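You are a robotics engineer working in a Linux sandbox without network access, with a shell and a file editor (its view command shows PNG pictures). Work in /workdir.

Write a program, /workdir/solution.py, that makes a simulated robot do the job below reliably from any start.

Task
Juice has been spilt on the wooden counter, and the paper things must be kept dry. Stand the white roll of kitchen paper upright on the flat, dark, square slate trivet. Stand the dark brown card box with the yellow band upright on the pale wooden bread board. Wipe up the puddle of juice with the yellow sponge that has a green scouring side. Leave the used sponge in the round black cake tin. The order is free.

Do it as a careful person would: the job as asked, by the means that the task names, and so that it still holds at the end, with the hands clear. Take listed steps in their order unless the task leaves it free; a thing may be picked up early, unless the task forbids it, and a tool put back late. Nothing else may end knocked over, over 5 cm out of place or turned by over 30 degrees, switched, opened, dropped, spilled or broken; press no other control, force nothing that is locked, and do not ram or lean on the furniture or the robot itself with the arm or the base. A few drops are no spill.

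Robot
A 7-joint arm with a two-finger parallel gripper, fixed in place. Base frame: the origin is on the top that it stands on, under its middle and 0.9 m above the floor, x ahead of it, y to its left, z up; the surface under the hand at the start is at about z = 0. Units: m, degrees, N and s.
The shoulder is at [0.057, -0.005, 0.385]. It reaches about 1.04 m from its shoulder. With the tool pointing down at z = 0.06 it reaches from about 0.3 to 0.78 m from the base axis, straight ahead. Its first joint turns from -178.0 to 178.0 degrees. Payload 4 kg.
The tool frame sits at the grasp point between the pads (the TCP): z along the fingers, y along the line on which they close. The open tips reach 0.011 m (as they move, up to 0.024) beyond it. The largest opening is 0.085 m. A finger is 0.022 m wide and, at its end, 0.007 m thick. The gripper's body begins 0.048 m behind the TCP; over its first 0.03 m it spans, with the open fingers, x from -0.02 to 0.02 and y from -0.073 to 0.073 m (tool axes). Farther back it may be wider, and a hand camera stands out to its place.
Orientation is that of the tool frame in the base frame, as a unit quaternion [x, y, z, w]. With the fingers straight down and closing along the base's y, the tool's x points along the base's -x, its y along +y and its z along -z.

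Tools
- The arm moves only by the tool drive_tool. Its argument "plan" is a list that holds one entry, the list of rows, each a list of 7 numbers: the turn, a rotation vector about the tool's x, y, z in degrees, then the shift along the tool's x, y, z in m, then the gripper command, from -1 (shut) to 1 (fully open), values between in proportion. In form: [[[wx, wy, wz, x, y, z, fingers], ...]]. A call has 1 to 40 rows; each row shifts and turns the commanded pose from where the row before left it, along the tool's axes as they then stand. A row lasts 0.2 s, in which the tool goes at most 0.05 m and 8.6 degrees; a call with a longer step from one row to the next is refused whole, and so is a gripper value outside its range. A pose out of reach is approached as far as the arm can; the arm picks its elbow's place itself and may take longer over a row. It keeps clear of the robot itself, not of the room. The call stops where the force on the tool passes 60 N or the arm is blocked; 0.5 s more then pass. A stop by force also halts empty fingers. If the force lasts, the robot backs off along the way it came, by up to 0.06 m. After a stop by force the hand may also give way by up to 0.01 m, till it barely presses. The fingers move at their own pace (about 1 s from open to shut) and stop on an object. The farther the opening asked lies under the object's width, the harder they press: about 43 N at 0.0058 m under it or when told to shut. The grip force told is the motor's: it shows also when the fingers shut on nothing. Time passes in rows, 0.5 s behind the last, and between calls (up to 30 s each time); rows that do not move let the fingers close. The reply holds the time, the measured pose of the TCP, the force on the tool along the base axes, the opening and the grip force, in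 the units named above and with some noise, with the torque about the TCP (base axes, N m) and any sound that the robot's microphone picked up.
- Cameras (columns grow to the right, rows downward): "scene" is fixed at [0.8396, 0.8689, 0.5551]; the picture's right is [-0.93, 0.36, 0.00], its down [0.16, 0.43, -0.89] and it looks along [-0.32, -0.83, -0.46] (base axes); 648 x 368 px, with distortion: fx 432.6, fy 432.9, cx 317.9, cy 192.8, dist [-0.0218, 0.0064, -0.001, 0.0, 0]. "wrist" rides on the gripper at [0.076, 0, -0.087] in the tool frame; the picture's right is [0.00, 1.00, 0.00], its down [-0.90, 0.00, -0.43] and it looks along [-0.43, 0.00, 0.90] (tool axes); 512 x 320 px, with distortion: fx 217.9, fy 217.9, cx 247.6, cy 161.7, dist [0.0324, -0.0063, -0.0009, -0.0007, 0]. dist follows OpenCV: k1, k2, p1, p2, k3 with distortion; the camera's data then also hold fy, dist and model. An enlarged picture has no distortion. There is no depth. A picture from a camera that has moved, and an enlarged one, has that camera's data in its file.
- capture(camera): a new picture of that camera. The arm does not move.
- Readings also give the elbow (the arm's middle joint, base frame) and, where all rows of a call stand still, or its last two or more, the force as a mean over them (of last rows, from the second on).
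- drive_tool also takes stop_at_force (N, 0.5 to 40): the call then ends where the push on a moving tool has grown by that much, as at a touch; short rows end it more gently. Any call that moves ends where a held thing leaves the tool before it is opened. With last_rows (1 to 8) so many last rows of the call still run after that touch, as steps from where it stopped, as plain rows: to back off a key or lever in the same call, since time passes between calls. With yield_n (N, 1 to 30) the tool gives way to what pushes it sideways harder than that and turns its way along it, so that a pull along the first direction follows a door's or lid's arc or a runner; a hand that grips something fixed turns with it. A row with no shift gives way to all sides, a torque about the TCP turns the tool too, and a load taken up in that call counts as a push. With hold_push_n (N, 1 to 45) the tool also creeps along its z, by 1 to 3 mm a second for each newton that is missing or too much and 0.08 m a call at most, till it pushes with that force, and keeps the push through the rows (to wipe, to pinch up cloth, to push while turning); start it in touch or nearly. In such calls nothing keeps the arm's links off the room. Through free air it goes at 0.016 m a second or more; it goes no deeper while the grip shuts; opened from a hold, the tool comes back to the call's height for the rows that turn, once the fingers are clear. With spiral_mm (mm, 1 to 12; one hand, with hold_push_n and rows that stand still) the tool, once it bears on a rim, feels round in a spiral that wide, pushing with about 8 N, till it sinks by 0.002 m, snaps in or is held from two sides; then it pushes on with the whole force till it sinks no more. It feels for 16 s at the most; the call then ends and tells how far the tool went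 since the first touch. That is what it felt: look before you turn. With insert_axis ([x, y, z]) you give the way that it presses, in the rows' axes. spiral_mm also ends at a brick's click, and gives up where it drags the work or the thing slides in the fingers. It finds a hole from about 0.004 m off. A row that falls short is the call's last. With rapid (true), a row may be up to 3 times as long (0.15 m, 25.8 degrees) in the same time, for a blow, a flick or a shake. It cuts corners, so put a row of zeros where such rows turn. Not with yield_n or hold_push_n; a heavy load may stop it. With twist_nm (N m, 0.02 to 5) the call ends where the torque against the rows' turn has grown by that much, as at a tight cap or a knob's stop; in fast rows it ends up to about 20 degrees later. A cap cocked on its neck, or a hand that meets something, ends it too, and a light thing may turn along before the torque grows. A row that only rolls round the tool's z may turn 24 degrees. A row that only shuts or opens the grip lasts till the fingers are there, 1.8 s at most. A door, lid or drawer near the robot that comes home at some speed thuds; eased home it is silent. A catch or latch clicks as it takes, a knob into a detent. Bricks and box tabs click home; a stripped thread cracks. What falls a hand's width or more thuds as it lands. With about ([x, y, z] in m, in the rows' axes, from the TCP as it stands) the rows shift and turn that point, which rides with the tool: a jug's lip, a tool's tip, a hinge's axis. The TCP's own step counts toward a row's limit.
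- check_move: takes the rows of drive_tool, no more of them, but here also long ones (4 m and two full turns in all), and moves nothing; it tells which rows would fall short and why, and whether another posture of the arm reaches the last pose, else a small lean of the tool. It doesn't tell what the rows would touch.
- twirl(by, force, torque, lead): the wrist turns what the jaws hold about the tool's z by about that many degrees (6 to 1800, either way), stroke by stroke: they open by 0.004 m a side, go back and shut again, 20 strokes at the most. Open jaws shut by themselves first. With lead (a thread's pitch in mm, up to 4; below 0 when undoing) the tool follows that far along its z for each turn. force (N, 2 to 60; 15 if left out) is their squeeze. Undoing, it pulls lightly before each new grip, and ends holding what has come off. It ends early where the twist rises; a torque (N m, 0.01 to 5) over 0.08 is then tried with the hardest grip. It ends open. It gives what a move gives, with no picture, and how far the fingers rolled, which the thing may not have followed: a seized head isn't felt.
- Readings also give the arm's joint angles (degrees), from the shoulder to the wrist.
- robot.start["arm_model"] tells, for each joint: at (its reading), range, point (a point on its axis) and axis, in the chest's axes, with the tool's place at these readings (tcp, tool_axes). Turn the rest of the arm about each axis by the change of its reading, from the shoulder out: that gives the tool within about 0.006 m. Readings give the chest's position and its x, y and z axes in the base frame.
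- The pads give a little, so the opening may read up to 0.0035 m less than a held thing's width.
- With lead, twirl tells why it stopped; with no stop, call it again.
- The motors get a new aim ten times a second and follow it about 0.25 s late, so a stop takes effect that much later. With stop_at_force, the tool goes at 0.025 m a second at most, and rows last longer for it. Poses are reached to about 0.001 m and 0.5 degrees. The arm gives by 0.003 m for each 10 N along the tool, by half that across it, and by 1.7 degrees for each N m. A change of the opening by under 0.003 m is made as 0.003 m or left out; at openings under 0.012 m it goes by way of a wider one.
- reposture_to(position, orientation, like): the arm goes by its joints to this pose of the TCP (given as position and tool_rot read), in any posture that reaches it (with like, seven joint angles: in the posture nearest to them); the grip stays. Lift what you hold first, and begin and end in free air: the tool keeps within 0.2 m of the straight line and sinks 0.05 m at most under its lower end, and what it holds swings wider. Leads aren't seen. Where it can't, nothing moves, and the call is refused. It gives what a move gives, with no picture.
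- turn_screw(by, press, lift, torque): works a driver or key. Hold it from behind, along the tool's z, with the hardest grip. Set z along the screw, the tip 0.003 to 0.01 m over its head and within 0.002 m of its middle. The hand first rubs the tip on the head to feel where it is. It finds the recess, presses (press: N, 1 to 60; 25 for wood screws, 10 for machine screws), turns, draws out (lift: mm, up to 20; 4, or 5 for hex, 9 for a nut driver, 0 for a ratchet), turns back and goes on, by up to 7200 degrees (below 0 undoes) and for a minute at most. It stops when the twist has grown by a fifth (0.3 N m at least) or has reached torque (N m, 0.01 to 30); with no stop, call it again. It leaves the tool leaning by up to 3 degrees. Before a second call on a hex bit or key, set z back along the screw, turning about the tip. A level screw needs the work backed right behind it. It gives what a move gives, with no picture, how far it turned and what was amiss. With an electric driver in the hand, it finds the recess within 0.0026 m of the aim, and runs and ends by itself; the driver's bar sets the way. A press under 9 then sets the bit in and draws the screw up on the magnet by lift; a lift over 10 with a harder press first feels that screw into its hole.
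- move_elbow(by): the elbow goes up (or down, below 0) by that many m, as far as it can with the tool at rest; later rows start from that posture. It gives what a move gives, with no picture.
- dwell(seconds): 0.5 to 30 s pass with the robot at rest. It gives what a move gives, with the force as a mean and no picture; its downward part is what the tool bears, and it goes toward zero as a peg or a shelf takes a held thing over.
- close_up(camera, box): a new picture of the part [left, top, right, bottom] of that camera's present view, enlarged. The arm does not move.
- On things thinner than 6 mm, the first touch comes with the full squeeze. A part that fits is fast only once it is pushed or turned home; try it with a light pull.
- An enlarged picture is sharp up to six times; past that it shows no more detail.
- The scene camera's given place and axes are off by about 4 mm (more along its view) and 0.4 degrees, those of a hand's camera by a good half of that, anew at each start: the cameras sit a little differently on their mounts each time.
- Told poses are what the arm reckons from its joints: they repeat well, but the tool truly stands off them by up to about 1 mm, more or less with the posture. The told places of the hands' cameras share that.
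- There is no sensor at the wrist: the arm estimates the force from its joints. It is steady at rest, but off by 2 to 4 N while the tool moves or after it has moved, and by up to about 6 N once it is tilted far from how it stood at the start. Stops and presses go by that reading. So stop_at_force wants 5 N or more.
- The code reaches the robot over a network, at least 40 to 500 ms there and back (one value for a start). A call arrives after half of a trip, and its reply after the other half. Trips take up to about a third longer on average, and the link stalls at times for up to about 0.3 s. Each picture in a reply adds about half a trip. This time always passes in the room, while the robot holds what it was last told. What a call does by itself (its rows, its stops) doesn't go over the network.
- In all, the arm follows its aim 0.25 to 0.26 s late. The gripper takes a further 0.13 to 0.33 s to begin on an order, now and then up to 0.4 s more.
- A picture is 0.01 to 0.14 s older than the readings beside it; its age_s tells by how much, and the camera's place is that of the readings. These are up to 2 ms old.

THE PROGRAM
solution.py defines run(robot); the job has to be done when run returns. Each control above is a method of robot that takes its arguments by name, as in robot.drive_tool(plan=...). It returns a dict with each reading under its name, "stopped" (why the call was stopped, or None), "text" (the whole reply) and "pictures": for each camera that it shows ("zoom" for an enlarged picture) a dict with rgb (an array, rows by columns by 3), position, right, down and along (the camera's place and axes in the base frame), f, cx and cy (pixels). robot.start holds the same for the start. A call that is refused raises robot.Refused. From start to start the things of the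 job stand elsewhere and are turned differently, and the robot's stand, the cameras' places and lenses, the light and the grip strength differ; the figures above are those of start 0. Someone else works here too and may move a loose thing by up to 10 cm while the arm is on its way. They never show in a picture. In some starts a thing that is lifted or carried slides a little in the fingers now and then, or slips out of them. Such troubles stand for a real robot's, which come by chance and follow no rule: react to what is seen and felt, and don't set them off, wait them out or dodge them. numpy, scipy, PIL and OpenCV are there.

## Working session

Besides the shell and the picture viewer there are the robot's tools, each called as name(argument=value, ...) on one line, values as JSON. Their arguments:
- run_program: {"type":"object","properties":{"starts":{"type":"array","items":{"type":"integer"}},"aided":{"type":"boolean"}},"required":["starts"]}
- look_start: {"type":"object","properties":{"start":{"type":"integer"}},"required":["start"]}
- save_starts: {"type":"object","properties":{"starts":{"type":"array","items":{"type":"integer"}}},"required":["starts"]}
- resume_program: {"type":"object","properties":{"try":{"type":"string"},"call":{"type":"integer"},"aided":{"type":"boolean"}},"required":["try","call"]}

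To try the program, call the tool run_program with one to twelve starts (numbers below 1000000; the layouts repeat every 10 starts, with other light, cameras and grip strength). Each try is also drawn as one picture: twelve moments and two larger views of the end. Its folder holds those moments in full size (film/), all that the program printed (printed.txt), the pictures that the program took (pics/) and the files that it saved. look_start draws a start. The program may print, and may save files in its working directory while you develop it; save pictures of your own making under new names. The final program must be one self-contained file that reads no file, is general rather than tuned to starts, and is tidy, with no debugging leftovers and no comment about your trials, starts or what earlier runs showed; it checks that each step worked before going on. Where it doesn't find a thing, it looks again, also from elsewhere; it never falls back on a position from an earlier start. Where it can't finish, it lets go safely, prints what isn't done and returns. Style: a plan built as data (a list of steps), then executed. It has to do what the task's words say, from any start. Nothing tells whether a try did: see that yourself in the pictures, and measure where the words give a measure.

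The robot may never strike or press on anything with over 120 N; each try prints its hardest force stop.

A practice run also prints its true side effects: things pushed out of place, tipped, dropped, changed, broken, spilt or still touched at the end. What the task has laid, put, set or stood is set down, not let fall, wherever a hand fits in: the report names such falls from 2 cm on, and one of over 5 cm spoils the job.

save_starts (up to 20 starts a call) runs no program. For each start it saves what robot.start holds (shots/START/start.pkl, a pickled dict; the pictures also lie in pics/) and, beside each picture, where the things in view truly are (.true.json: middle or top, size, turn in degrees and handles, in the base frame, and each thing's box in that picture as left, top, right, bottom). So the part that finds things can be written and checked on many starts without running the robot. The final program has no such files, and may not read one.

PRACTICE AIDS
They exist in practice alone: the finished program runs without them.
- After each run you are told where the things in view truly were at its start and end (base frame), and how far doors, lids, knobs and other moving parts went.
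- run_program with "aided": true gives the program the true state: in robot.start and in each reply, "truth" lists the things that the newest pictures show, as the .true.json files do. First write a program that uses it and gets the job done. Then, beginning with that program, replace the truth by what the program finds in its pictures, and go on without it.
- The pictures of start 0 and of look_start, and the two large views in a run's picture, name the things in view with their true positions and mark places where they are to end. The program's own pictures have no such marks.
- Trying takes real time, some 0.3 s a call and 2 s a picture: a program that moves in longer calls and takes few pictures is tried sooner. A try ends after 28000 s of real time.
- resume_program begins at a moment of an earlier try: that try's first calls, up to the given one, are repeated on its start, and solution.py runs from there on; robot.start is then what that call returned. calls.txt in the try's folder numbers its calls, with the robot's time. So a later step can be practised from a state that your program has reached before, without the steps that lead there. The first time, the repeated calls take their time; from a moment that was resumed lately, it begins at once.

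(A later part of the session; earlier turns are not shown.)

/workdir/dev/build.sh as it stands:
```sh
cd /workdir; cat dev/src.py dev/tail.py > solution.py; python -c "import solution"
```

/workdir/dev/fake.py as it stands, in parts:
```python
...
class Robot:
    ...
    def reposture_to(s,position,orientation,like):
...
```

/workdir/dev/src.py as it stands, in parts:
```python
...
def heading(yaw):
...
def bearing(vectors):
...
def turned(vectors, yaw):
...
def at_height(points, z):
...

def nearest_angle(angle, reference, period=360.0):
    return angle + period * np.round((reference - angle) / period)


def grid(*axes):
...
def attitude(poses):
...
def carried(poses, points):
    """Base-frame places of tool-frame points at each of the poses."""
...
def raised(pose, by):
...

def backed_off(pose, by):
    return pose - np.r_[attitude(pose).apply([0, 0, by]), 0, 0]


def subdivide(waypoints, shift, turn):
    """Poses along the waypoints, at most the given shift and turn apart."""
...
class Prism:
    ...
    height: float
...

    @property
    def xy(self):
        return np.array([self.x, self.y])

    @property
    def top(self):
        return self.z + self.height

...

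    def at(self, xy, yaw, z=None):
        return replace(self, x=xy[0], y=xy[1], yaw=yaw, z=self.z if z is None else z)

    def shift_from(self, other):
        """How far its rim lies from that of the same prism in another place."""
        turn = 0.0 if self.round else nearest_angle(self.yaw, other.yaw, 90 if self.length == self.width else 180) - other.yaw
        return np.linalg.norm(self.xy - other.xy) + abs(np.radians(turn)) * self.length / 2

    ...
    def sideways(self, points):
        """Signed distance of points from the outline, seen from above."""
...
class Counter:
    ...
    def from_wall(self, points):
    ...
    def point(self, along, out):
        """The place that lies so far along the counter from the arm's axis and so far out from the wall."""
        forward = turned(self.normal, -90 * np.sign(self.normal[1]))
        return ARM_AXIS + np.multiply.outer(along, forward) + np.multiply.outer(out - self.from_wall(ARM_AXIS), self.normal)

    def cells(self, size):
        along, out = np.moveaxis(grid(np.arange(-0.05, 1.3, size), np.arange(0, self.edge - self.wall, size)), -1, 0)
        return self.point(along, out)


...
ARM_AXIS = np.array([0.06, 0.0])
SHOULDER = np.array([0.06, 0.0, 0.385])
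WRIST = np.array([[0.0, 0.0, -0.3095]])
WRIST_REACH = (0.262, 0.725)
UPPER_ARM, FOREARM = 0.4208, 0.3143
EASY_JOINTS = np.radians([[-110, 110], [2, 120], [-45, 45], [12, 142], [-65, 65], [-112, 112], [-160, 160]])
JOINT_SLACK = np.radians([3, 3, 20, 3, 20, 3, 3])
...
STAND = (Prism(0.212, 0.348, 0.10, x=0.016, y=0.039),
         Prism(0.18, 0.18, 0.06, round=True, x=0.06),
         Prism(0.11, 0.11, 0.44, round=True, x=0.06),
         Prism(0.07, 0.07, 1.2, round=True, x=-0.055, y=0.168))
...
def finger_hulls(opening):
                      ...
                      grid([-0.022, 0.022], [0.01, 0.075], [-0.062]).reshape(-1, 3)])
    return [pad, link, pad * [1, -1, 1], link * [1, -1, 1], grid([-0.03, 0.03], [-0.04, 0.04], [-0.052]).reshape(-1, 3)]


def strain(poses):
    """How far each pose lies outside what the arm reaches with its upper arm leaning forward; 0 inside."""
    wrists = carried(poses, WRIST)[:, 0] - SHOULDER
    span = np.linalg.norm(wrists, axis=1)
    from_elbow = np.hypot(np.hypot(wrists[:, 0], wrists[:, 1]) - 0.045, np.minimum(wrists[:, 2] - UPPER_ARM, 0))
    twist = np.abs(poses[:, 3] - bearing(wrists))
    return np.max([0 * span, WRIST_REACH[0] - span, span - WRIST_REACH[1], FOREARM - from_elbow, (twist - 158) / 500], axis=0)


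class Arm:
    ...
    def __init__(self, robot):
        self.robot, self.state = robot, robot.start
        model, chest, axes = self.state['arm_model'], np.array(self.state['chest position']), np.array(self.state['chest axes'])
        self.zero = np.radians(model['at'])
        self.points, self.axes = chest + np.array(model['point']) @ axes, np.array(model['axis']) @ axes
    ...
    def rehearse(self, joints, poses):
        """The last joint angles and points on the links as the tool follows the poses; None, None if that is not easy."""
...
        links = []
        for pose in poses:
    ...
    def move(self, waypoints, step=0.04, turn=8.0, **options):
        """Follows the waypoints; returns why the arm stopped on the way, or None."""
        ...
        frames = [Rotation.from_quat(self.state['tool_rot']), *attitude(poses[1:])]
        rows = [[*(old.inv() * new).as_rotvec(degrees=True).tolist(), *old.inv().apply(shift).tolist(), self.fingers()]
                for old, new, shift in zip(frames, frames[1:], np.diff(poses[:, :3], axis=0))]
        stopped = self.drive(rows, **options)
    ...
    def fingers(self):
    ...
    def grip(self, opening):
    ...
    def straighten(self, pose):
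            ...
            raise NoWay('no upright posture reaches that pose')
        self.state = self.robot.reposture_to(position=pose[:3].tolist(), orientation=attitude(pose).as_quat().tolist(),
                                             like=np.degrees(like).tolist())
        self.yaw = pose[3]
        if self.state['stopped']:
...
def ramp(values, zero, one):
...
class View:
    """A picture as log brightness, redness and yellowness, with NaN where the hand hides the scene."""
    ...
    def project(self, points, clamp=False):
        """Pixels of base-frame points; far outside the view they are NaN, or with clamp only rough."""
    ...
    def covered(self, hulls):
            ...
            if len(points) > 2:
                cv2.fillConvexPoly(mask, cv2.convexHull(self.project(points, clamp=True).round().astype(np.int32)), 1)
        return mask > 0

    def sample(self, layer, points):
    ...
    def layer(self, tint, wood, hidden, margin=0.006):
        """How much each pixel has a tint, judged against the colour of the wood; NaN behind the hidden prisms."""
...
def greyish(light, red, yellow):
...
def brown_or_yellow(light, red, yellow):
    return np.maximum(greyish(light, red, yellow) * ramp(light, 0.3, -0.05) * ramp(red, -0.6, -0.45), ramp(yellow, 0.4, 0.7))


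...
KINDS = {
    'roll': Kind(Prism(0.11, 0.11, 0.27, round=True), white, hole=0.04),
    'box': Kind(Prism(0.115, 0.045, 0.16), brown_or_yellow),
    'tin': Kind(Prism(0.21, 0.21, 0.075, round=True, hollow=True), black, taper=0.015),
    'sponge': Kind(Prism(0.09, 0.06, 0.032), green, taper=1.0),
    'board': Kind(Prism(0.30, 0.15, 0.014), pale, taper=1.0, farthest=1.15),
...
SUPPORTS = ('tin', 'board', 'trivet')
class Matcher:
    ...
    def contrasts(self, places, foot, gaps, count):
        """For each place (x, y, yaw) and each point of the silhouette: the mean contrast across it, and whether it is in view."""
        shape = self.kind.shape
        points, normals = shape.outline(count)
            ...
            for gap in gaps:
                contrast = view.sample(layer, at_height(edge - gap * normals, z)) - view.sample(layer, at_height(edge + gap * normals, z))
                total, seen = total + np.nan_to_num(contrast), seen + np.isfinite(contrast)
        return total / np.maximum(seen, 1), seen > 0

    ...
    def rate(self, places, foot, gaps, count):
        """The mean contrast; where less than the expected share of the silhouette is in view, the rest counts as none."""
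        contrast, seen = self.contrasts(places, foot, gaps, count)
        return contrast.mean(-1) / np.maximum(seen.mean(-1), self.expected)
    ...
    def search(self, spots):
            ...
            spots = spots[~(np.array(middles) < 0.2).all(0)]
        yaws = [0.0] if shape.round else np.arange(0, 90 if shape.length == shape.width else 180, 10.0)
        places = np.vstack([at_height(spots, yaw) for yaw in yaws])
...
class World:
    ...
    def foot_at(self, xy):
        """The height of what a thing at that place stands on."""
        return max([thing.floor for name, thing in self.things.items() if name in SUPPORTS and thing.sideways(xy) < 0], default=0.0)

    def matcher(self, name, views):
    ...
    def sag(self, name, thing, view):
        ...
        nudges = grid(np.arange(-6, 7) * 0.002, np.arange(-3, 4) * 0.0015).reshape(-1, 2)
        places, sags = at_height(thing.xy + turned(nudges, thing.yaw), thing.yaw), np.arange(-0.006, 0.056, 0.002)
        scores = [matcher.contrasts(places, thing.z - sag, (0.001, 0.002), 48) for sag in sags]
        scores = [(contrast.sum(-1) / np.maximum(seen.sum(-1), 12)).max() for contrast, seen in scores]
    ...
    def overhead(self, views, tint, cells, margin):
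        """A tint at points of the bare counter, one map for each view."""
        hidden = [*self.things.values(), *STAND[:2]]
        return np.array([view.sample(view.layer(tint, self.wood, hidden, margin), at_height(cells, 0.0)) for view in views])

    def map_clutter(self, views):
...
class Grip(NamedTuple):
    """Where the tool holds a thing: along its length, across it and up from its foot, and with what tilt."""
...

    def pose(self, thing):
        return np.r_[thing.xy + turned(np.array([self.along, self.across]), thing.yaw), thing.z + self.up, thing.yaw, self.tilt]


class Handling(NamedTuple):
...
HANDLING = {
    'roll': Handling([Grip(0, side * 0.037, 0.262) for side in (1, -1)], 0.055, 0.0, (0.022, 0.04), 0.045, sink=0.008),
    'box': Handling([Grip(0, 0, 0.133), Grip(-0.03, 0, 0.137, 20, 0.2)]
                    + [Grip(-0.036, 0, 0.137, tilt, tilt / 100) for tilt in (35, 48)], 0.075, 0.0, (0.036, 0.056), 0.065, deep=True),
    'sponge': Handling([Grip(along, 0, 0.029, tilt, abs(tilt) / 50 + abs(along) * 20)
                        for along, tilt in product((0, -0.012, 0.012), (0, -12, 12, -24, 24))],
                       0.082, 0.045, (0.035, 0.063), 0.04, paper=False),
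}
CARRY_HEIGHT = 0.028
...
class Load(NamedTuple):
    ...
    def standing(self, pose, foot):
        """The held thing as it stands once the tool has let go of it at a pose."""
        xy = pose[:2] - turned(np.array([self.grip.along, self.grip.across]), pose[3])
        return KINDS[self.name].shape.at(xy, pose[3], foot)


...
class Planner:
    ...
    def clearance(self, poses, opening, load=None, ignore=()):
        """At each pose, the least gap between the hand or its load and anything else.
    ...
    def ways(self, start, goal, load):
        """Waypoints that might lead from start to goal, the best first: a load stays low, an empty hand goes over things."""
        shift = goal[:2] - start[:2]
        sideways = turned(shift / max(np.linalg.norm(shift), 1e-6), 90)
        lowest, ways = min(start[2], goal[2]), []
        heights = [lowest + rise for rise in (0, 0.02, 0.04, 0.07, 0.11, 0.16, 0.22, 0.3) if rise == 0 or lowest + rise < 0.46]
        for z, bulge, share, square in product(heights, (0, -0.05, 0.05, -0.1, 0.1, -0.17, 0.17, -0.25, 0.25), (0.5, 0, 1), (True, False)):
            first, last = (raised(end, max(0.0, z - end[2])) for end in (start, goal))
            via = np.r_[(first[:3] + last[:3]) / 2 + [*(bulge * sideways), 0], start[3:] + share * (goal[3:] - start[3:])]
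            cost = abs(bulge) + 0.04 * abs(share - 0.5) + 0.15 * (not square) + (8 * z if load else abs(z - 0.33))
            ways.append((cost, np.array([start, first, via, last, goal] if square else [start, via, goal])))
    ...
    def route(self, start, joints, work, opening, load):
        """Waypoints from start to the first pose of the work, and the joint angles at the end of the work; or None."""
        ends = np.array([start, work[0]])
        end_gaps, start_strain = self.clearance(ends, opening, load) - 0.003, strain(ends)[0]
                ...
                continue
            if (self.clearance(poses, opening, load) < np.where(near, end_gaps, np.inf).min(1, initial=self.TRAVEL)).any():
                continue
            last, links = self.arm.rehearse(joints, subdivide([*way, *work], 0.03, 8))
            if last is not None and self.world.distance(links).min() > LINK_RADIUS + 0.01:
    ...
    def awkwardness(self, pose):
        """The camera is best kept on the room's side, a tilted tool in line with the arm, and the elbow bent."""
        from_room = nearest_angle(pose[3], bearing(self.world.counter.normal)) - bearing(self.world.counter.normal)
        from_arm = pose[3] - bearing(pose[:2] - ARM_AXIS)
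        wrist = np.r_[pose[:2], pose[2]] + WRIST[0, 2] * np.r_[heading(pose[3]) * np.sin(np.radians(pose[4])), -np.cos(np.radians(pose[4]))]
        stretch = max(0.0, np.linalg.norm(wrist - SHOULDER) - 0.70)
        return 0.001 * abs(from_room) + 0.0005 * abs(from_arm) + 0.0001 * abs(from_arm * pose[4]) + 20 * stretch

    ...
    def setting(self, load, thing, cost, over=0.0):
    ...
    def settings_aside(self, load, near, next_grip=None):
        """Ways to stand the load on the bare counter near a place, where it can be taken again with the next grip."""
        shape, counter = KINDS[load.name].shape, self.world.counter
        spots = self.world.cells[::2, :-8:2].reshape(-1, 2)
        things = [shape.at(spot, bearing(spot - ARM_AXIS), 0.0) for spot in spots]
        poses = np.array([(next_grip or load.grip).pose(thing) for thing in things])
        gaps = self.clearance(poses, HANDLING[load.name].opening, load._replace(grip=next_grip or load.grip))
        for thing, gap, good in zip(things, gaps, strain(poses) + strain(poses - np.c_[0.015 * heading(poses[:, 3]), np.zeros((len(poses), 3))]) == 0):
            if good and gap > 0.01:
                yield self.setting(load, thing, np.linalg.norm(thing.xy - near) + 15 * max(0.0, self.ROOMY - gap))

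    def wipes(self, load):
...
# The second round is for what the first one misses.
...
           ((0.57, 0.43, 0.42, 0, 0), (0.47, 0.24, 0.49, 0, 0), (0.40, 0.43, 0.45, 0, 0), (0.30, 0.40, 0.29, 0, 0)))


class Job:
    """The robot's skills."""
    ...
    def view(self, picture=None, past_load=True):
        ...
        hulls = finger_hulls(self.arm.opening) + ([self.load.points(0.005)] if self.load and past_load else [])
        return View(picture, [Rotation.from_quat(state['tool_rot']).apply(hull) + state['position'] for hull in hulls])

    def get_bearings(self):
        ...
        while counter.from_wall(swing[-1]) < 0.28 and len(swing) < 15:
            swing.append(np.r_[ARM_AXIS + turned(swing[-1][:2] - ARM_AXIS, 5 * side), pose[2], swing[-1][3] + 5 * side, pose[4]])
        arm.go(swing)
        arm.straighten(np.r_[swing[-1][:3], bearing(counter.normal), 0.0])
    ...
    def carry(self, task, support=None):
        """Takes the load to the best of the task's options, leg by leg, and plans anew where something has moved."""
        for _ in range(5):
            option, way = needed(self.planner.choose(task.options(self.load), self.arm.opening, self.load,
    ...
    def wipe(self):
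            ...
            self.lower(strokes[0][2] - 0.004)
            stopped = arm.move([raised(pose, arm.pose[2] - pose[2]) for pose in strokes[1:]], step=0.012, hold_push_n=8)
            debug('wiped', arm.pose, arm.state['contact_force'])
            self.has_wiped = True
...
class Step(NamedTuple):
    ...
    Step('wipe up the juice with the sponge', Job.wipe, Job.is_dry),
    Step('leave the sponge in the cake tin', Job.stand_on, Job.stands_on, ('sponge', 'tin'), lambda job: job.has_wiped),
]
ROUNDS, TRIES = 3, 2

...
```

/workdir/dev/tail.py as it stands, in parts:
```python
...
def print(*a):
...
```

```bash
cd /workdir; python - <<'E'
s=open('dev/src.py').read()
def rep(a,b):
    global s
    assert s.count(a)==1,(s.count(a),a); s=s.replace(a,b)
rep("WRIST = np.array([[0.0, 0.0, -0.3095]])\n","")
rep("UPPER_ARM, FOREARM = 0.4208, 0.3143","UPPER_ARM, FOREARM, HAND = 0.4208, 0.3143, 0.3095")
rep("[-160, 160]])","[-168, 168]])")
rep('''def strain(poses):
    """How far each pose lies outside what the arm reaches with its upper arm leaning forward; 0 inside."""
    wrists = carried(poses, WRIST)[:, 0] - SHOULDER
''','''def shoulder_to_wrist(poses):
    tilt = np.radians(poses[..., 4:])
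    backward = np.concatenate([-heading(poses[..., 3]) * np.sin(tilt), np.cos(tilt)], axis=-1)
    return poses[..., :3] + HAND * backward - SHOULDER


def strain(poses):
    """How far each pose lies outside what the arm reaches with its upper arm leaning forward; 0 inside."""
    wrists = shoulder_to_wrist(poses)
''')
rep('''    return np.max([0 * span, WRIST_REACH[0] - span, span - WRIST_REACH[1], FOREARM - from_elbow, (twist - 158) / 500], axis=0)
''','''    excesses = [WRIST_REACH[0] - span, span - WRIST_REACH[1], FOREARM - from_elbow, (twist - 158) / 500]
    return np.max(excesses, axis=0, initial=0.0)
''')
rep('''        from_room = nearest_angle(pose[3], bearing(self.world.counter.normal)) - bearing(self.world.counter.normal)
        from_arm = pose[3] - bearing(pose[:2] - ARM_AXIS)
        wrist = np.r_[pose[:2], pose[2]] + WRIST[0, 2] * np.r_[heading(pose[3]) * np.sin(np.radians(pose[4])), -np.cos(np.radians(pose[4]))]
        stretch = max(0.0, np.linalg.norm(wrist - SHOULDER) - 0.70)
''','''        from_room = wrapped(pose[3] - bearing(self.world.counter.normal))
        from_arm = pose[3] - bearing(pose[:2] - ARM_AXIS)
        stretch = max(0.0, np.linalg.norm(shoulder_to_wrist(pose)) - 0.70)
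''')
rep('''def nearest_angle(angle, reference, period=360.0):
    return angle + period * np.round((reference - angle) / period)
''','''def wrapped(angle, period=360.0):
    return (angle + period / 2) % period - period / 2


def nearest_angle(angle, reference, period=360.0):
    return reference + wrapped(angle - reference, period)
''')
rep('''def backed_off(pose, by):
    return pose - np.r_[attitude(pose).apply([0, 0, by]), 0, 0]


''','')
rep('''        turn = 0.0 if self.round else nearest_angle(self.yaw, other.yaw, 90 if self.length == self.width else 180) - other.yaw
''','''        turn = 0.0 if self.round else wrapped(self.yaw - other.yaw, self.symmetry)
''')
rep('''    def at(self, xy, yaw, z=None):''','''    @property
    def symmetry(self):
        """The least turn after which a block looks the same."""
        return 90.0 if self.length == self.width else 180.0

    def at(self, xy, yaw, z=None):''')
rep("np.arange(0, 90 if shape.length == shape.width else 180, 10.0)","np.arange(0, shape.symmetry, 10.0)")
rep('''        return ARM_AXIS + np.multiply.outer(along, forward) + np.multiply.outer(out - self.from_wall(ARM_AXIS), self.normal)
''','''        outward = out - self.from_wall(ARM_AXIS)
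        return ARM_AXIS + np.multiply.outer(along, forward) + np.multiply.outer(outward, self.normal)
''')
rep('''        along, out = np.moveaxis(grid(np.arange(-0.05, 1.3, size), np.arange(0, self.edge - self.wall, size)), -1, 0)
        return self.point(along, out)
''','''        along, out = np.arange(-0.05, 1.3, size), np.arange(0, self.edge - self.wall, size)
        return self.point(*np.meshgrid(along, out, indexing='ij'))
''')
rep('''    return [pad, link, pad * [1, -1, 1], link * [1, -1, 1], grid([-0.03, 0.03], [-0.04, 0.04], [-0.052]).reshape(-1, 3)]
''','''    palm = grid([-0.03, 0.03], [-0.04, 0.04], [-0.052]).reshape(-1, 3)
    return [pad, link, pad * [1, -1, 1], link * [1, -1, 1], palm]
''')
rep('''        model, chest, axes = self.state['arm_model'], np.array(self.state['chest position']), np.array(self.state['chest axes'])
''','''        model = self.state['arm_model']
        chest, axes = np.array(self.state['chest position']), np.array(self.state['chest axes'])
''')
rep('''        """The last joint angles and points on the links as the tool follows the poses; None, None if that is not easy."""
        low, high = np.minimum(EASY_JOINTS[:, 0], joints - JOINT_SLACK), np.maximum(EASY_JOINTS[:, 1], joints + JOINT_SLACK)
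''','''        """The last joint angles and points on the links as the tool follows the poses; None, None if that is hard."""
        low = np.minimum(EASY_JOINTS[:, 0], joints - JOINT_SLACK)
        high = np.maximum(EASY_JOINTS[:, 1], joints + JOINT_SLACK)
''')
rep('''        rows = [[*(old.inv() * new).as_rotvec(degrees=True).tolist(), *old.inv().apply(shift).tolist(), self.fingers()]
''','''        rows = [np.r_[(old.inv() * new).as_rotvec(degrees=True), old.inv().apply(shift), self.fingers()].tolist()
''')
rep('''        self.state = self.robot.reposture_to(position=pose[:3].tolist(), orientation=attitude(pose).as_quat().tolist(),
                                             like=np.degrees(like).tolist())
''','''        self.state = self.robot.reposture_to(position=pose[:3].tolist(), orientation=attitude(pose).as_quat().tolist(),
                                             like=np.degrees(like).tolist())
''')
rep('''                cv2.fillConvexPoly(mask, cv2.convexHull(self.project(points, clamp=True).round().astype(np.int32)), 1)
''','''                pixels = self.project(points, clamp=True).round().astype(np.int32)
                cv2.fillConvexPoly(mask, cv2.convexHull(pixels), 1)
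''')
rep('''    return np.maximum(greyish(light, red, yellow) * ramp(light, 0.3, -0.05) * ramp(red, -0.6, -0.45), ramp(yellow, 0.4, 0.7))
''','''    brown = greyish(light, red, yellow) * ramp(light, 0.3, -0.05) * ramp(red, -0.6, -0.45)
    return np.maximum(brown, ramp(yellow, 0.4, 0.7))
''')
rep('''        """For each place (x, y, yaw) and each point of the silhouette: the mean contrast across it, and whether it is in view."""
''','''        """For each place (x, y, yaw) and point of the silhouette: the contrast across it, and whether it is in view."""
''')
rep('''                contrast = view.sample(layer, at_height(edge - gap * normals, z)) - view.sample(layer, at_height(edge + gap * normals, z))
                total, seen = total + np.nan_to_num(contrast), seen + np.isfinite(contrast)
''','''                inner, outer = (view.sample(layer, at_height(edge + way * gap * normals, z)) for way in (-1, 1))
                total, seen = total + np.nan_to_num(inner - outer), seen + np.isfinite(inner - outer)
''')
rep('''        """The mean contrast; where less than the expected share of the silhouette is in view, the rest counts as none."""
''','''        """The mean contrast; if less than the expected share of the silhouette is in view, the rest counts as none."""
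''')
rep('''        return max([thing.floor for name, thing in self.things.items() if name in SUPPORTS and thing.sideways(xy) < 0], default=0.0)
''','''        supports = [self.things[name] for name in SUPPORTS if name in self.things]
        return max([support.floor for support in supports if support.sideways(xy) < 0], default=0.0)
''')
rep('''        places, sags = at_height(thing.xy + turned(nudges, thing.yaw), thing.yaw), np.arange(-0.006, 0.056, 0.002)
''','''        places = at_height(thing.xy + turned(nudges, thing.yaw), thing.yaw)
        sags = np.arange(-0.006, 0.056, 0.002)
''')
rep('''        hidden = [*self.things.values(), *STAND[:2]]
        return np.array([view.sample(view.layer(tint, self.wood, hidden, margin), at_height(cells, 0.0)) for view in views])
''','''        hidden, points = [*self.things.values(), *STAND[:2]], at_height(cells, 0.0)
        return np.array([view.sample(view.layer(tint, self.wood, hidden, margin), points) for view in views])
''')
rep('''    'roll': Handling([Grip(0, side * 0.037, 0.262) for side in (1, -1)], 0.055, 0.0, (0.022, 0.04), 0.045, sink=0.008),
    'box': Handling([Grip(0, 0, 0.133), Grip(-0.03, 0, 0.137, 20, 0.2)]
                    + [Grip(-0.036, 0, 0.137, tilt, tilt / 100) for tilt in (35, 48)], 0.075, 0.0, (0.036, 0.056), 0.065, deep=True),
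    'sponge': Handling([Grip(along, 0, 0.029, tilt, abs(tilt) / 50 + abs(along) * 20)
                        for along, tilt in product((0, -0.012, 0.012), (0, -12, 12, -24, 24))],
                       0.082, 0.045, (0.035, 0.063), 0.04, paper=False),
''','''    # The roll is too wide for the jaws, so one finger goes into its core.
    'roll': Handling([Grip(0, side * 0.037, 0.262) for side in (1, -1)],
                     opening=0.055, squeeze=0.0, widths=(0.022, 0.04), standoff=0.045, sink=0.008),
    # A tilted grip on the box lengthens the arm's reach.
    'box': Handling([Grip(0, 0, 0.133), Grip(-0.03, 0, 0.137, 20, 0.2),
                     Grip(-0.036, 0, 0.137, 35, 0.35), Grip(-0.036, 0, 0.137, 48, 0.48)],
                    opening=0.075, squeeze=0.0, widths=(0.036, 0.056), standoff=0.065, deep=True),
    # The sponge is held high up, so that the fingertips stay off the counter as it wipes.
    'sponge': Handling([Grip(along, 0, 0.029, tilt, abs(tilt) / 50 + abs(along) * 20)
                        for along, tilt in product((0, -0.012, 0.012), (0, -12, 12, -24, 24))],
                       opening=0.082, squeeze=0.045, widths=(0.035, 0.063), standoff=0.04, paper=False),
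''')
rep('''        return np.r_[thing.xy + turned(np.array([self.along, self.across]), thing.yaw), thing.z + self.up, thing.yaw, self.tilt]
''','''        return np.r_[thing.xy + self.offset(thing.yaw), thing.z + self.up, thing.yaw, self.tilt]
''')
rep('''    def pose(self, thing):
''','''    def offset(self, yaw):
        return turned(np.array([self.along, self.across]), yaw)

    def pose(self, thing):
''')
rep('''        xy = pose[:2] - turned(np.array([self.grip.along, self.grip.across]), pose[3])
        return KINDS[self.name].shape.at(xy, pose[3], foot)
''','''        return KINDS[self.name].shape.at(pose[:2] - self.grip.offset(pose[3]), pose[3], foot)
''')
rep('''        """Waypoints that might lead from start to goal, the best first: a load stays low, an empty hand goes over things."""
''','''        """Waypoints that may lead from start to goal, best first: a load stays low, an empty hand goes over things."""
''')
rep('''        heights = [lowest + rise for rise in (0, 0.02, 0.04, 0.07, 0.11, 0.16, 0.22, 0.3) if rise == 0 or lowest + rise < 0.46]
        for z, bulge, share, square in product(heights, (0, -0.05, 0.05, -0.1, 0.1, -0.17, 0.17, -0.25, 0.25), (0.5, 0, 1), (True, False)):
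            first, last = (raised(end, max(0.0, z - end[2])) for end in (start, goal))
            via = np.r_[(first[:3] + last[:3]) / 2 + [*(bulge * sideways), 0], start[3:] + share * (goal[3:] - start[3:])]
''','''        heights = [lowest] + [z for z in lowest + np.array([0.02, 0.04, 0.07, 0.11, 0.16, 0.22, 0.3]) if z < 0.46]
        bulges = (0, -0.05, 0.05, -0.1, 0.1, -0.17, 0.17, -0.25, 0.25)
        for z, bulge, share, square in product(heights, bulges, (0.5, 0, 1), (True, False)):
            first, last = (raised(end, max(0.0, z - end[2])) for end in (start, goal))
            middle = (first[:3] + last[:3]) / 2 + [*(bulge * sideways), 0]
            via = np.r_[middle, start[3:] + share * (goal[3:] - start[3:])]
''')
rep('''        """Waypoints from start to the first pose of the work, and the joint angles at the end of the work; or None."""
''','''        """Waypoints from start to the work's first pose, and the joint angles at the end of the work; or None."""
''')
rep('''            if (self.clearance(poses, opening, load) < np.where(near, end_gaps, np.inf).min(1, initial=self.TRAVEL)).any():
                continue
''','''            least_gaps = np.where(near, end_gaps, np.inf).min(1, initial=self.TRAVEL)
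            if (self.clearance(poses, opening, load) < least_gaps).any():
                continue
''')
rep('''        shape, counter = KINDS[load.name].shape, self.world.counter
        spots = self.world.cells[::2, :-8:2].reshape(-1, 2)
        things = [shape.at(spot, bearing(spot - ARM_AXIS), 0.0) for spot in spots]
        poses = np.array([(next_grip or load.grip).pose(thing) for thing in things])
        gaps = self.clearance(poses, HANDLING[load.name].opening, load._replace(grip=next_grip or load.grip))
        for thing, gap, good in zip(things, gaps, strain(poses) + strain(poses - np.c_[0.015 * heading(poses[:, 3]), np.zeros((len(poses), 3))]) == 0):
            if good and gap > 0.01:
                yield self.setting(load, thing, np.linalg.norm(thing.xy - near) + 15 * max(0.0, self.ROOMY - gap))
''','''        next_load = Load(load.name, next_grip or load.grip)
        spots = self.world.cells[::2, :-8:2].reshape(-1, 2)
        things = [KINDS[load.name].shape.at(spot, bearing(spot - ARM_AXIS), 0.0) for spot in spots]
        poses = np.array([next_load.grip.pose(thing) for thing in things])
        nearer = np.c_[poses[:, :2] - 0.015 * heading(poses[:, 3]), poses[:, 2:]]
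        gaps = self.clearance(poses, HANDLING[load.name].opening, next_load)
        for thing, gap in compress(zip(things, gaps), (gaps > 0.01) & (strain(poses) + strain(nearer) == 0)):
            yield self.setting(load, thing, np.linalg.norm(thing.xy - near) + 15 * max(0.0, self.ROOMY - gap))
''')
rep('''SURVEYS = (((0.37, 0.32, 0.45, 0, 15), (0.36, 0.17, 0.43, 0, 0), (0.55, 0.17, 0.42, 0, 0), (0.58, 0.33, 0.43, 0, 12), (0.74, 0.39, 0.40, -80, 35)),
           ((0.57, 0.43, 0.42, 0, 0), (0.47, 0.24, 0.49, 0, 0), (0.40, 0.43, 0.45, 0, 0), (0.30, 0.40, 0.29, 0, 0)))
''','''SURVEYS = (((0.37, 0.32, 0.45, 0, 15), (0.36, 0.17, 0.43, 0, 0), (0.55, 0.17, 0.42, 0, 0),
            (0.58, 0.33, 0.43, 0, 12), (0.74, 0.39, 0.40, -80, 35)),
           ((0.57, 0.43, 0.42, 0, 0), (0.47, 0.24, 0.49, 0, 0), (0.40, 0.43, 0.45, 0, 0), (0.30, 0.40, 0.29, 0, 0)))
''')
rep('''        return View(picture, [Rotation.from_quat(state['tool_rot']).apply(hull) + state['position'] for hull in hulls])
''','''        frame = Rotation.from_quat(state['tool_rot'])
        return View(picture, [frame.apply(hull) + state['position'] for hull in hulls])
''')
rep('''            swing.append(np.r_[ARM_AXIS + turned(swing[-1][:2] - ARM_AXIS, 5 * side), pose[2], swing[-1][3] + 5 * side, pose[4]])
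''','''            turn = 5 * side * len(swing)
            swing.append(np.r_[ARM_AXIS + turned(pose[:2] - ARM_AXIS, turn), pose[2], pose[3] + turn, pose[4]])
''')
rep('''        """Takes the load to the best of the task's options, leg by leg, and plans anew where something has moved."""
''','''        """Takes the load to the best of the task's options, leg by leg, and plans anew if something has moved."""
''')
rep('''            stopped = arm.move([raised(pose, arm.pose[2] - pose[2]) for pose in strokes[1:]], step=0.012, hold_push_n=8)
''','''            in_touch = [raised(pose, arm.pose[2] - pose[2]) for pose in strokes[1:]]
            stopped = arm.move(in_touch, step=0.012, hold_push_n=8)
''')
rep('''    Step('leave the sponge in the cake tin', Job.stand_on, Job.stands_on, ('sponge', 'tin'), lambda job: job.has_wiped),
''','''    Step('leave the sponge in the cake tin', Job.stand_on, Job.stands_on, ('sponge', 'tin'),
         is_due=lambda job: job.has_wiped),
''')
open('dev/src.py','w').write(s)
E
awk 'length>120{print FILENAME": "FNR": "length}' dev/src.py; python -m pyflakes dev/src.py 2>&1 | head; python dev/fake.py base | cut -c1-200
```

```text
dev/src.py: 971: 121
python3.13: No module named pyflakes
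0 0 r0 b20 s0 All done. [0, 0, 0] q2min 6 q3 38 q5 47 q7 143 rows 534 3s
1 0 r0 b35 s0 All done. [0, 0, 0] q2min 7 q3 50 q5 60 q7 126 rows 574 3s
2 0 r0 b35 s0 All done. [0, 0, 0] q2min 7 q3 44 q5 58 q7 163 rows 526 3s
3 0 r0 b0 b20 s-12 All done. [0, 30, 0] q2min 7 q3 26 q5 43 q7 125 rows 633 8s
4 0 r0 b0 b20 s0 All done. [0, 0, 0] q2min 7 q3 44 q5 38 q7 124 rows 620 7s
5 0 r0   Trouble: there is no clear way within reach   Trouble: there is no clear way within reach s0 b35 All done. [14, 0, 0] q2min 7 q3 45 q5 27 q7 120 rows 576 26s
6 0 r0 b20 s0 All done. [0, 0, 0] q2min 6 q3 47 q5 43 q7 162 rows 489 3s
7 0 r0 b35 s0 All done. [0, 61, 0] q2min 11 q3 42 q5 61 q7 168 rows 529 3s
8 0 r0 b0 b48 s0 All done. [0, 0, 0] q2min 6 q3 43 q5 42 q7 102 rows 614 8s
9 0 r0 b0 b35 s0 All done. [0, 0, 0] q2min 6 q3 28 q5 26 q7 137 rows 639 6s
```

```bash
cd /workdir; sed -i 's/\[-168, 168\]/[-165, 165]/' dev/src.py; sed -n 971p dev/src.py; python - <<'E'
s=open('dev/src.py').read()
a="""            if self.dead_ends > self.PATIENCE:"""
print([l for l in s.split('\n') if len(l)>120])
E
python dev/fake.py base | cut -c1-160; sh dev/build.sh
```

```text
            corners = [(lane, way * (-1) ** index * end * stroke) for index, lane in enumerate(lanes) for end in (-1, 1)]
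['            corners = [(lane, way * (-1) ** index * end * stroke) for index, lane in enumerate(lanes) for end in (-1, 1)]']
0 0 r0 b20 s0 All done. [0, 0, 0] q2min 6 q3 38 q5 47 q7 143 rows 534 3s
1 0 r0 b35 s0 All done. [0, 0, 0] q2min 7 q3 50 q5 60 q7 126 rows 574 3s
2 0 r0 b35 s0 All done. [0, 0, 0] q2min 7 q3 44 q5 58 q7 163 rows 526 3s
3 0 r0 b0 b20 s-12 All done. [0, 30, 0] q2min 7 q3 26 q5 43 q7 125 rows 633 8s
4 0 r0 b0 b20 s0 All done. [0, 0, 0] q2min 7 q3 44 q5 38 q7 124 rows 620 8s
5 0 r0   Trouble: there is no clear way within reach   Trouble: there is no clear way within reach s0 b35 All done. [14, 0, 0] q2min 7 q3 45 q5 27 q7 120 rows 5
6 0 r0 b20 s0 All done. [0, 0, 0] q2min 6 q3 47 q5 43 q7 162 rows 489 3s
7 0 r0 b0 b48 s0 All done. [0, 10, 0] q2min 6 q3 35 q5 30 q7 131 rows 648 5s
8 0 r0 b0 b48 s0 All done. [0, 0, 0] q2min 6 q3 43 q5 42 q7 102 rows 614 8s
9 0 r0 b0 b35 s0 All done. [0, 0, 0] q2min 6 q3 28 q5 26 q7 137 rows 639 6s
```

```bash
cd /workdir; python - <<'E'
s=open('dev/src.py').read()
a="""            corners = [(lane, way * (-1) ** index * end * stroke) for index, lane in enumerate(lanes) for end in (-1, 1)]
"""
b="""            corners = [(lane, (-1) ** index * end * stroke) for index, lane in enumerate(lanes) for end in (-way, way)]
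"""
assert a in s; open('dev/src.py','w').write(s.replace(a,b))
E
sh dev/build.sh
```

```text
(no output)
```

run_program(starts=[50,51,52,53,54,55,56,57,58,59])

```text
start 50: the program ran to its end; ended at 246 s after 119 calls; force stops 0; side effects: none; picture: runs/016_start50/film.png
truly, at the start (base frame, m): kitchen roll middle [0.504, 0.0, 0.135], turned 180.0 degrees; trivet middle [0.52, -0.17, 0.004], turned 180.0 degrees; chicory box middle [0.253, 0.151, 0.08], turned 89.0 degrees; bread board middle [0.776, 0.165, 0.007], turned 169.0 degrees; sponge middle [0.341, 0.133, 0.016]; cake tin middle [0.3, -0.17, 0.038], turned 180.0 degrees; toaster browning dial middle [0.641, -0.13, 0.038], turned to 100.0 degrees (shut 0.0, open 250.0); toaster cancel button middle [0.644, -0.07, 0.038], slid to -0.0 (shut 0.0, open 0.002); toaster lever middle [0.78, -0.1, 0.125], slid to -0.0 (shut 0.0, open 0.076); toaster plug middle [0.76, -0.277, 0.09], turned 180.0 degrees; toaster middle [0.811, -0.1, 0.095], turned -90.0 degrees
truly, at the end (base frame, m): kitchen roll middle [0.517, -0.17, 0.143], turned 175.0 degrees; trivet middle [0.52, -0.17, 0.004], turned 180.0 degrees; chicory box middle [0.775, 0.166, 0.094], turned -167.0 degrees; bread board middle [0.776, 0.165, 0.007], turned 169.0 degrees; sponge middle [0.296, -0.172, 0.02]; cake tin middle [0.3, -0.17, 0.038], turned 180.0 degrees; toaster lever middle [0.78, -0.1, 0.125], slid to -0.0 (shut 0.0, open 0.076); toaster middle [0.811, -0.1, 0.095], turned -90.0 degrees
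truly, parts that move: toaster browning dial turns from 0 (shut) to 250 (open) degrees: 100 at the start, 100 to 100 on the way, 100 at the end; toaster cancel button slides from 0 (shut) to 2 (open) mm: -0 at the start, -0 to -0 on the way, -0 at the end; toaster lever slides from 0 (shut) to 76 (open) mm: -0 at the start, -0 to -0 on the way, -0 at the end
All done.
cpu 15

start 51: the program ran to its end; ended at 283 s after 116 calls; force stops 0; side effects: none; picture: runs/016_start51/film.png
truly, at the start (base frame, m): kitchen roll middle [0.573, -0.092, 0.135], turned -160.0 degrees; trivet middle [0.62, -0.27, 0.004], turned 180.0 degrees; chicory box middle [0.459, -0.131, 0.08], turned 92.0 degrees; bread board middle [0.951, 0.072, 0.007], turned -179.0 degrees; sponge middle [0.435, 0.08, 0.016]; cake tin middle [0.284, -0.139, 0.038], turned 2.0 degrees; toaster cancel button middle [0.744, -0.17, 0.038], slid to -0.0 (shut 0.0, open 0.002)
truly, at the end (base frame, m): kitchen roll middle [0.623, -0.265, 0.143], turned -174.0 degrees; trivet middle [0.62, -0.27, 0.004], turned 180.0 degrees; chicory box middle [0.954, 0.076, 0.094], turned -175.0 degrees; bread board middle [0.951, 0.072, 0.007], turned -179.0 degrees; sponge middle [0.291, -0.139, 0.02]; cake tin middle [0.284, -0.139, 0.038], turned 2.0 degrees; toaster lever middle [0.88, -0.2, 0.125], slid to -0.0 (shut 0.0, open 0.076); toaster middle [0.911, -0.2, 0.095], turned -90.0 degrees
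truly, parts that move: toaster cancel button slides from 0 (shut) to 2 (open) mm: -0 at the start, -0 to -0 on the way, -0 at the end; toaster lever slides from 0 (shut) to 76 (open) mm: -0 at the start, -0 to -0 on the way, -0 at the end; toaster browning dial turns from 0 (shut) to 250 (open) degrees: 100 at the start, 100 to 100 on the way, 100 at the end
All done.
cpu 16

start 52: the program ran to its end; ended at 256 s after 121 calls; force stops 0; side effects: none; picture: runs/016_start52/film.png
truly, at the start (base frame, m): kitchen roll middle [0.568, 0.427, 0.135], turned -135.0 degrees; trivet middle [0.7, 0.318, 0.004], turned -135.0 degrees; chicory box middle [0.296, 0.225, 0.08], turned -57.0 degrees; bread board middle [0.676, 0.675, 0.007], turned -138.0 degrees; sponge middle [0.426, 0.34, 0.016]; cake tin middle [0.379, -0.003, 0.038], turned -128.0 degrees; apple juice bottle stopper middle [0.17, -0.212, 0.266], turned -135.0 degrees; apple juice bottle middle [0.17, -0.212, 0.128], turned -135.0 degrees
truly, at the end (base frame, m): kitchen roll middle [0.694, 0.319, 0.143], turned -151.0 degrees; trivet middle [0.7, 0.318, 0.004], turned -135.0 degrees; chicory box middle [0.664, 0.667, 0.094], turned -132.0 degrees; bread board middle [0.676, 0.675, 0.007], turned -138.0 degrees; sponge middle [0.378, -0.002, 0.02]; cake tin middle [0.379, -0.003, 0.038], turned -128.0 degrees; toaster lever middle [0.834, 0.551, 0.125], slid to -0.0 (shut 0.0, open 0.076); toaster browning dial middle [0.757, 0.432, 0.038], turned to 100.0 degrees (shut 0.0, open 250.0); toaster middle [0.856, 0.574, 0.095], turned -45.0 degrees
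truly, parts that move: toaster lever slides from 0 (shut) to 76 (open) mm: -0 at the start, -0 to -0 on the way, -0 at the end; toaster browning dial turns from 0 (shut) to 250 (open) degrees: 100 at the start, 100 to 100 on the way, 100 at the end; toaster cancel button slides from 0 (shut) to 2 (open) mm: -0 at the start, -0 to -0 on the way, -0 at the end; apple juice bottle wire bail turns from 0 (shut) to 105 (open) degrees: 0 at the start, 0 to 0 on the way, 0 at the end
All done.
cpu 16

start 53: the program ran to its end; ended at 333 s after 150 calls; force stops 0; side effects: none; picture: runs/016_start53/film.png
truly, at the start (base frame, m): kitchen roll middle [0.604, -0.1, 0.135], turned 180.0 degrees; trivet middle [0.559, -0.283, 0.004], turned -172.0 degrees; chicory box middle [0.45, 0.049, 0.08], turned 46.0 degrees; bread board middle [0.922, 0.056, 0.007], turned -21.0 degrees; sponge middle [0.29, 0.059, 0.016]; cake tin middle [0.259, -0.206, 0.038], turned 119.0 degrees
truly, at the end (base frame, m): kitchen roll middle [0.561, -0.283, 0.143], turned -164.0 degrees; trivet middle [0.559, -0.283, 0.004], turned -172.0 degrees; chicory box middle [0.921, 0.057, 0.094], turned 4.0 degrees; bread board middle [0.922, 0.056, 0.007], turned -21.0 degrees; sponge middle [0.262, -0.202, 0.02]; cake tin middle [0.259, -0.206, 0.038], turned 119.0 degrees; toaster lever middle [0.88, -0.2, 0.125], slid to -0.0 (shut 0.0, open 0.076); toaster middle [0.911, -0.2, 0.095], turned -90.0 degrees; toaster browning dial middle [0.741, -0.23, 0.038], turned to 100.0 degrees (shut 0.0, open 250.0)
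truly, parts that move: toaster lever slides from 0 (shut) to 76 (open) mm: -0 at the start, -0 to -0 on the way, -0 at the end; toaster browning dial turns from 0 (shut) to 250 (open) degrees: 100 at the start, 100 to 100 on the way, 100 at the end; toaster cancel button slides from 0 (shut) to 2 (open) mm: -0 at the start, -0 to -0 on the way, -0 at the end
All done.
cpu 21

start 54: the program ran to its end; ended at 257 s after 120 calls; force stops 0; side effects: none; picture: runs/016_start54/film.png
truly, at the start (base frame, m): kitchen roll middle [0.537, -0.005, 0.135], turned 11.0 degrees; trivet middle [0.57, -0.17, 0.004], turned 180.0 degrees; chicory box middle [0.344, 0.025, 0.08], turned 142.0 degrees; bread board middle [0.862, 0.135, 0.007], turned -27.0 degrees; sponge middle [0.413, 0.16, 0.016]; cake tin middle [0.35, -0.17, 0.038], turned 180.0 degrees
truly, at the end (base frame, m): kitchen roll middle [0.566, -0.168, 0.143], turned 8.0 degrees; trivet middle [0.57, -0.17, 0.004], turned 180.0 degrees; chicory box middle [0.859, 0.138, 0.094], turned -5.0 degrees; bread board middle [0.862, 0.135, 0.007], turned -27.0 degrees; sponge middle [0.344, -0.17, 0.02]; cake tin middle [0.35, -0.17, 0.038], turned 180.0 degrees; toaster lever middle [0.83, -0.1, 0.125], slid to -0.0 (shut 0.0, open 0.076); toaster middle [0.861, -0.1, 0.095], turned -90.0 degrees
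truly, parts that move: toaster lever slides from 0 (shut) to 76 (open) mm: -0 at the start, -0 to -0 on the way, -0 at the end; toaster browning dial turns from 0 (shut) to 250 (open) degrees: 100 at the start, 100 to 100 on the way, 100 at the end; toaster cancel button slides from 0 (shut) to 2 (open) mm: -0 at the start, -0 to -0 on the way, -0 at the end
All done.
cpu 16

start 55: the program ran to its end; ended at 302 s after 148 calls; force stops 0; side effects: none; picture: runs/016_start55/film.png
truly, at the start (base frame, m): kitchen roll middle [0.595, 0.441, 0.135], turned -47.0 degrees; trivet middle [0.711, 0.32, 0.004], turned 144.0 degrees; chicory box middle [0.571, 0.156, 0.08], turned -13.0 degrees; bread board middle [0.606, 0.722, 0.007], turned -142.0 degrees; sponge middle [0.169, 0.236, 0.016]; cake tin middle [0.402, 0.055, 0.038], turned 126.0 degrees
truly, at the end (base frame, m): kitchen roll middle [0.693, 0.317, 0.143], turned -62.0 degrees; trivet middle [0.711, 0.32, 0.004], turned 144.0 degrees; chicory box middle [0.603, 0.726, 0.094], turned 53.0 degrees; bread board middle [0.606, 0.722, 0.007], turned -142.0 degrees; sponge middle [0.4, 0.06, 0.02]; cake tin middle [0.402, 0.055, 0.038], turned 126.0 degrees; toaster lever middle [0.834, 0.551, 0.125], slid to -0.0 (shut 0.0, open 0.076); toaster browning dial middle [0.757, 0.432, 0.038], turned to 100.0 degrees (shut 0.0, open 250.0); toaster middle [0.856, 0.574, 0.095], turned -45.0 degrees
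truly, parts that move: toaster lever slides from 0 (shut) to 76 (open) mm: -0 at the start, -0 to -0 on the way, -0 at the end; toaster browning dial turns from 0 (shut) to 250 (open) degrees: 100 at the start, 100 to 100 on the way, 100 at the end; toaster cancel button slides from 0 (shut) to 2 (open) mm: -0 at the start, -0 to -0 on the way, -0 at the end
All done.
cpu 35

start 56: the program ran to its end; ended at 239 s after 120 calls; force stops 0; side effects: none; picture: runs/016_start56/film.png
truly, at the start (base frame, m): kitchen roll middle [0.604, -0.05, 0.135], turned 180.0 degrees; trivet middle [0.642, -0.218, 0.004], turned 93.0 degrees; chicory box middle [0.297, -0.024, 0.08], turned -94.0 degrees; bread board middle [0.846, 0.094, 0.007], turned 157.0 degrees; sponge middle [0.41, 0.01, 0.016]; cake tin middle [0.4, -0.22, 0.038], turned 180.0 degrees; toaster cancel button middle [0.744, -0.12, 0.038], slid to -0.0 (shut 0.0, open 0.002); toaster browning dial middle [0.741, -0.18, 0.038], turned to 100.0 degrees (shut 0.0, open 250.0); toaster lever middle [0.88, -0.15, 0.125], slid to -0.0 (shut 0.0, open 0.076); toaster plug middle [0.86, -0.327, 0.09], turned 180.0 degrees; toaster middle [0.911, -0.15, 0.095], turned -90.0 degrees
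truly, at the end (base frame, m): kitchen roll middle [0.638, -0.215, 0.143], turned 171.0 degrees; trivet middle [0.642, -0.218, 0.004], turned 93.0 degrees; chicory box middle [0.841, 0.096, 0.094], turned 172.0 degrees; bread board middle [0.846, 0.094, 0.007], turned 157.0 degrees; sponge middle [0.397, -0.222, 0.02]; cake tin middle [0.4, -0.22, 0.038], turned 180.0 degrees; toaster lever middle [0.88, -0.15, 0.125], slid to -0.0 (shut 0.0, open 0.076); toaster middle [0.911, -0.15, 0.095], turned -90.0 degrees
truly, parts that move: toaster cancel button slides from 0 (shut) to 2 (open) mm: -0 at the start, -0 to -0 on the way, -0 at the end; toaster browning dial turns from 0 (shut) to 250 (open) degrees: 100 at the start, 100 to 100 on the way, 100 at the end; toaster lever slides from 0 (shut) to 76 (open) mm: -0 at the start, -0 to -0 on the way, -0 at the end
All done.
cpu 16

start 57: the program ran to its end; ended at 253 s after 121 calls; force stops 0; side effects: none; picture: runs/016_start57/film.png
truly, at the start (base frame, m): kitchen roll middle [0.704, -0.1, 0.135], turned 180.0 degrees; trivet middle [0.72, -0.27, 0.004], turned 180.0 degrees; chicory box middle [0.319, -0.067, 0.08], turned 117.0 degrees; bread board middle [1.037, 0.061, 0.007], turned -12.0 degrees; sponge middle [0.453, -0.066, 0.016]; cake tin middle [0.5, -0.27, 0.038], turned 180.0 degrees
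truly, at the end (base frame, m): kitchen roll middle [0.719, -0.262, 0.143], turned 162.0 degrees; trivet middle [0.72, -0.27, 0.004], turned 180.0 degrees; chicory box middle [0.979, 0.066, 0.094], turned 4.0 degrees; bread board middle [1.037, 0.061, 0.007], turned -12.0 degrees; sponge middle [0.502, -0.271, 0.02]; cake tin middle [0.5, -0.27, 0.038], turned 180.0 degrees; toaster lever middle [0.98, -0.2, 0.125], slid to -0.0 (shut 0.0, open 0.076); toaster middle [1.011, -0.2, 0.095], turned -90.0 degrees; toaster browning dial middle [0.841, -0.23, 0.038], turned to 100.0 degrees (shut 0.0, open 250.0)
truly, parts that move: toaster browning dial turns from 0 (shut) to 250 (open) degrees: 100 at the start, 100 to 100 on the way, 100 at the end; toaster cancel button slides from 0 (shut) to 2 (open) mm: -0 at the start, -0 to -0 on the way, -0 at the end; toaster lever slides from 0 (shut) to 76 (open) mm: -0 at the start, -0 to -0 on the way, -0 at the end
All done.
cpu 15

start 58: the program ran to its end; ended at 345 s after 148 calls; force stops 0; side effects: none; picture: runs/016_start58/film.png
truly, at the start (base frame, m): kitchen roll middle [0.414, 0.44, 0.135], turned 137.0 degrees; trivet middle [0.559, 0.318, 0.004], turned -135.0 degrees; chicory box middle [0.245, 0.388, 0.08], turned -56.0 degrees; bread board middle [0.528, 0.797, 0.007], turned -139.0 degrees; sponge middle [0.079, 0.264, 0.016]; cake tin middle [0.403, 0.163, 0.038], turned -135.0 degrees
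truly, at the end (base frame, m): kitchen roll middle [0.558, 0.32, 0.143], turned 140.0 degrees; trivet middle [0.559, 0.318, 0.004], turned -135.0 degrees; chicory box middle [0.519, 0.79, 0.094], turned -120.0 degrees; bread board middle [0.528, 0.797, 0.007], turned -139.0 degrees; sponge middle [0.404, 0.157, 0.02]; cake tin middle [0.403, 0.163, 0.038], turned -135.0 degrees; toaster lever middle [0.693, 0.551, 0.125], slid to -0.0 (shut 0.0, open 0.076); toaster browning dial middle [0.616, 0.432, 0.038], turned to 100.0 degrees (shut 0.0, open 250.0)
truly, parts that move: toaster browning dial turns from 0 (shut) to 250 (open) degrees: 100 at the start, 100 to 100 on the way, 100 at the end; toaster lever slides from 0 (shut) to 76 (open) mm: -0 at the start, -0 to -0 on the way, -0 at the end; toaster cancel button slides from 0 (shut) to 2 (open) mm: -0 at the start, -0 to -0 on the way, -0 at the end
All done.
cpu 24

start 59: the program ran to its end; ended at 434 s after 197 calls; force stops 0; side effects: none; picture: runs/016_start59/film.png
truly, at the start (base frame, m): kitchen roll middle [0.63, -0.037, 0.135], turned 6.0 degrees; trivet middle [0.67, -0.22, 0.004], turned 180.0 degrees; chicory box middle [0.52, -0.245, 0.08], turned 121.0 degrees; bread board middle [0.97, 0.104, 0.007], turned -180.0 degrees; sponge middle [0.399, 0.162, 0.016]; cake tin middle [0.333, -0.126, 0.038], turned 2.0 degrees
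truly, at the end (base frame, m): kitchen roll middle [0.668, -0.219, 0.143], turned 1.0 degrees; trivet middle [0.67, -0.22, 0.004], turned 180.0 degrees; chicory box middle [0.97, 0.103, 0.094], turned 7.0 degrees; bread board middle [0.97, 0.104, 0.007], turned -180.0 degrees; sponge middle [0.333, -0.12, 0.02]; cake tin middle [0.333, -0.126, 0.038], turned 2.0 degrees
truly, parts that move: toaster browning dial turns from 0 (shut) to 250 (open) degrees: 100 at the start, 100 to 100 on the way, 100 at the end; toaster cancel button slides from 0 (shut) to 2 (open) mm: -0 at the start, -0 to -0 on the way, -0 at the end; toaster lever slides from 0 (shut) to 76 (open) mm: -0 at the start, -0 to -0 on the way, -0 at the end
  Trouble: the box has slid in the fingers
  Trouble: the box has slid in the fingers
All done.
cpu 25
```

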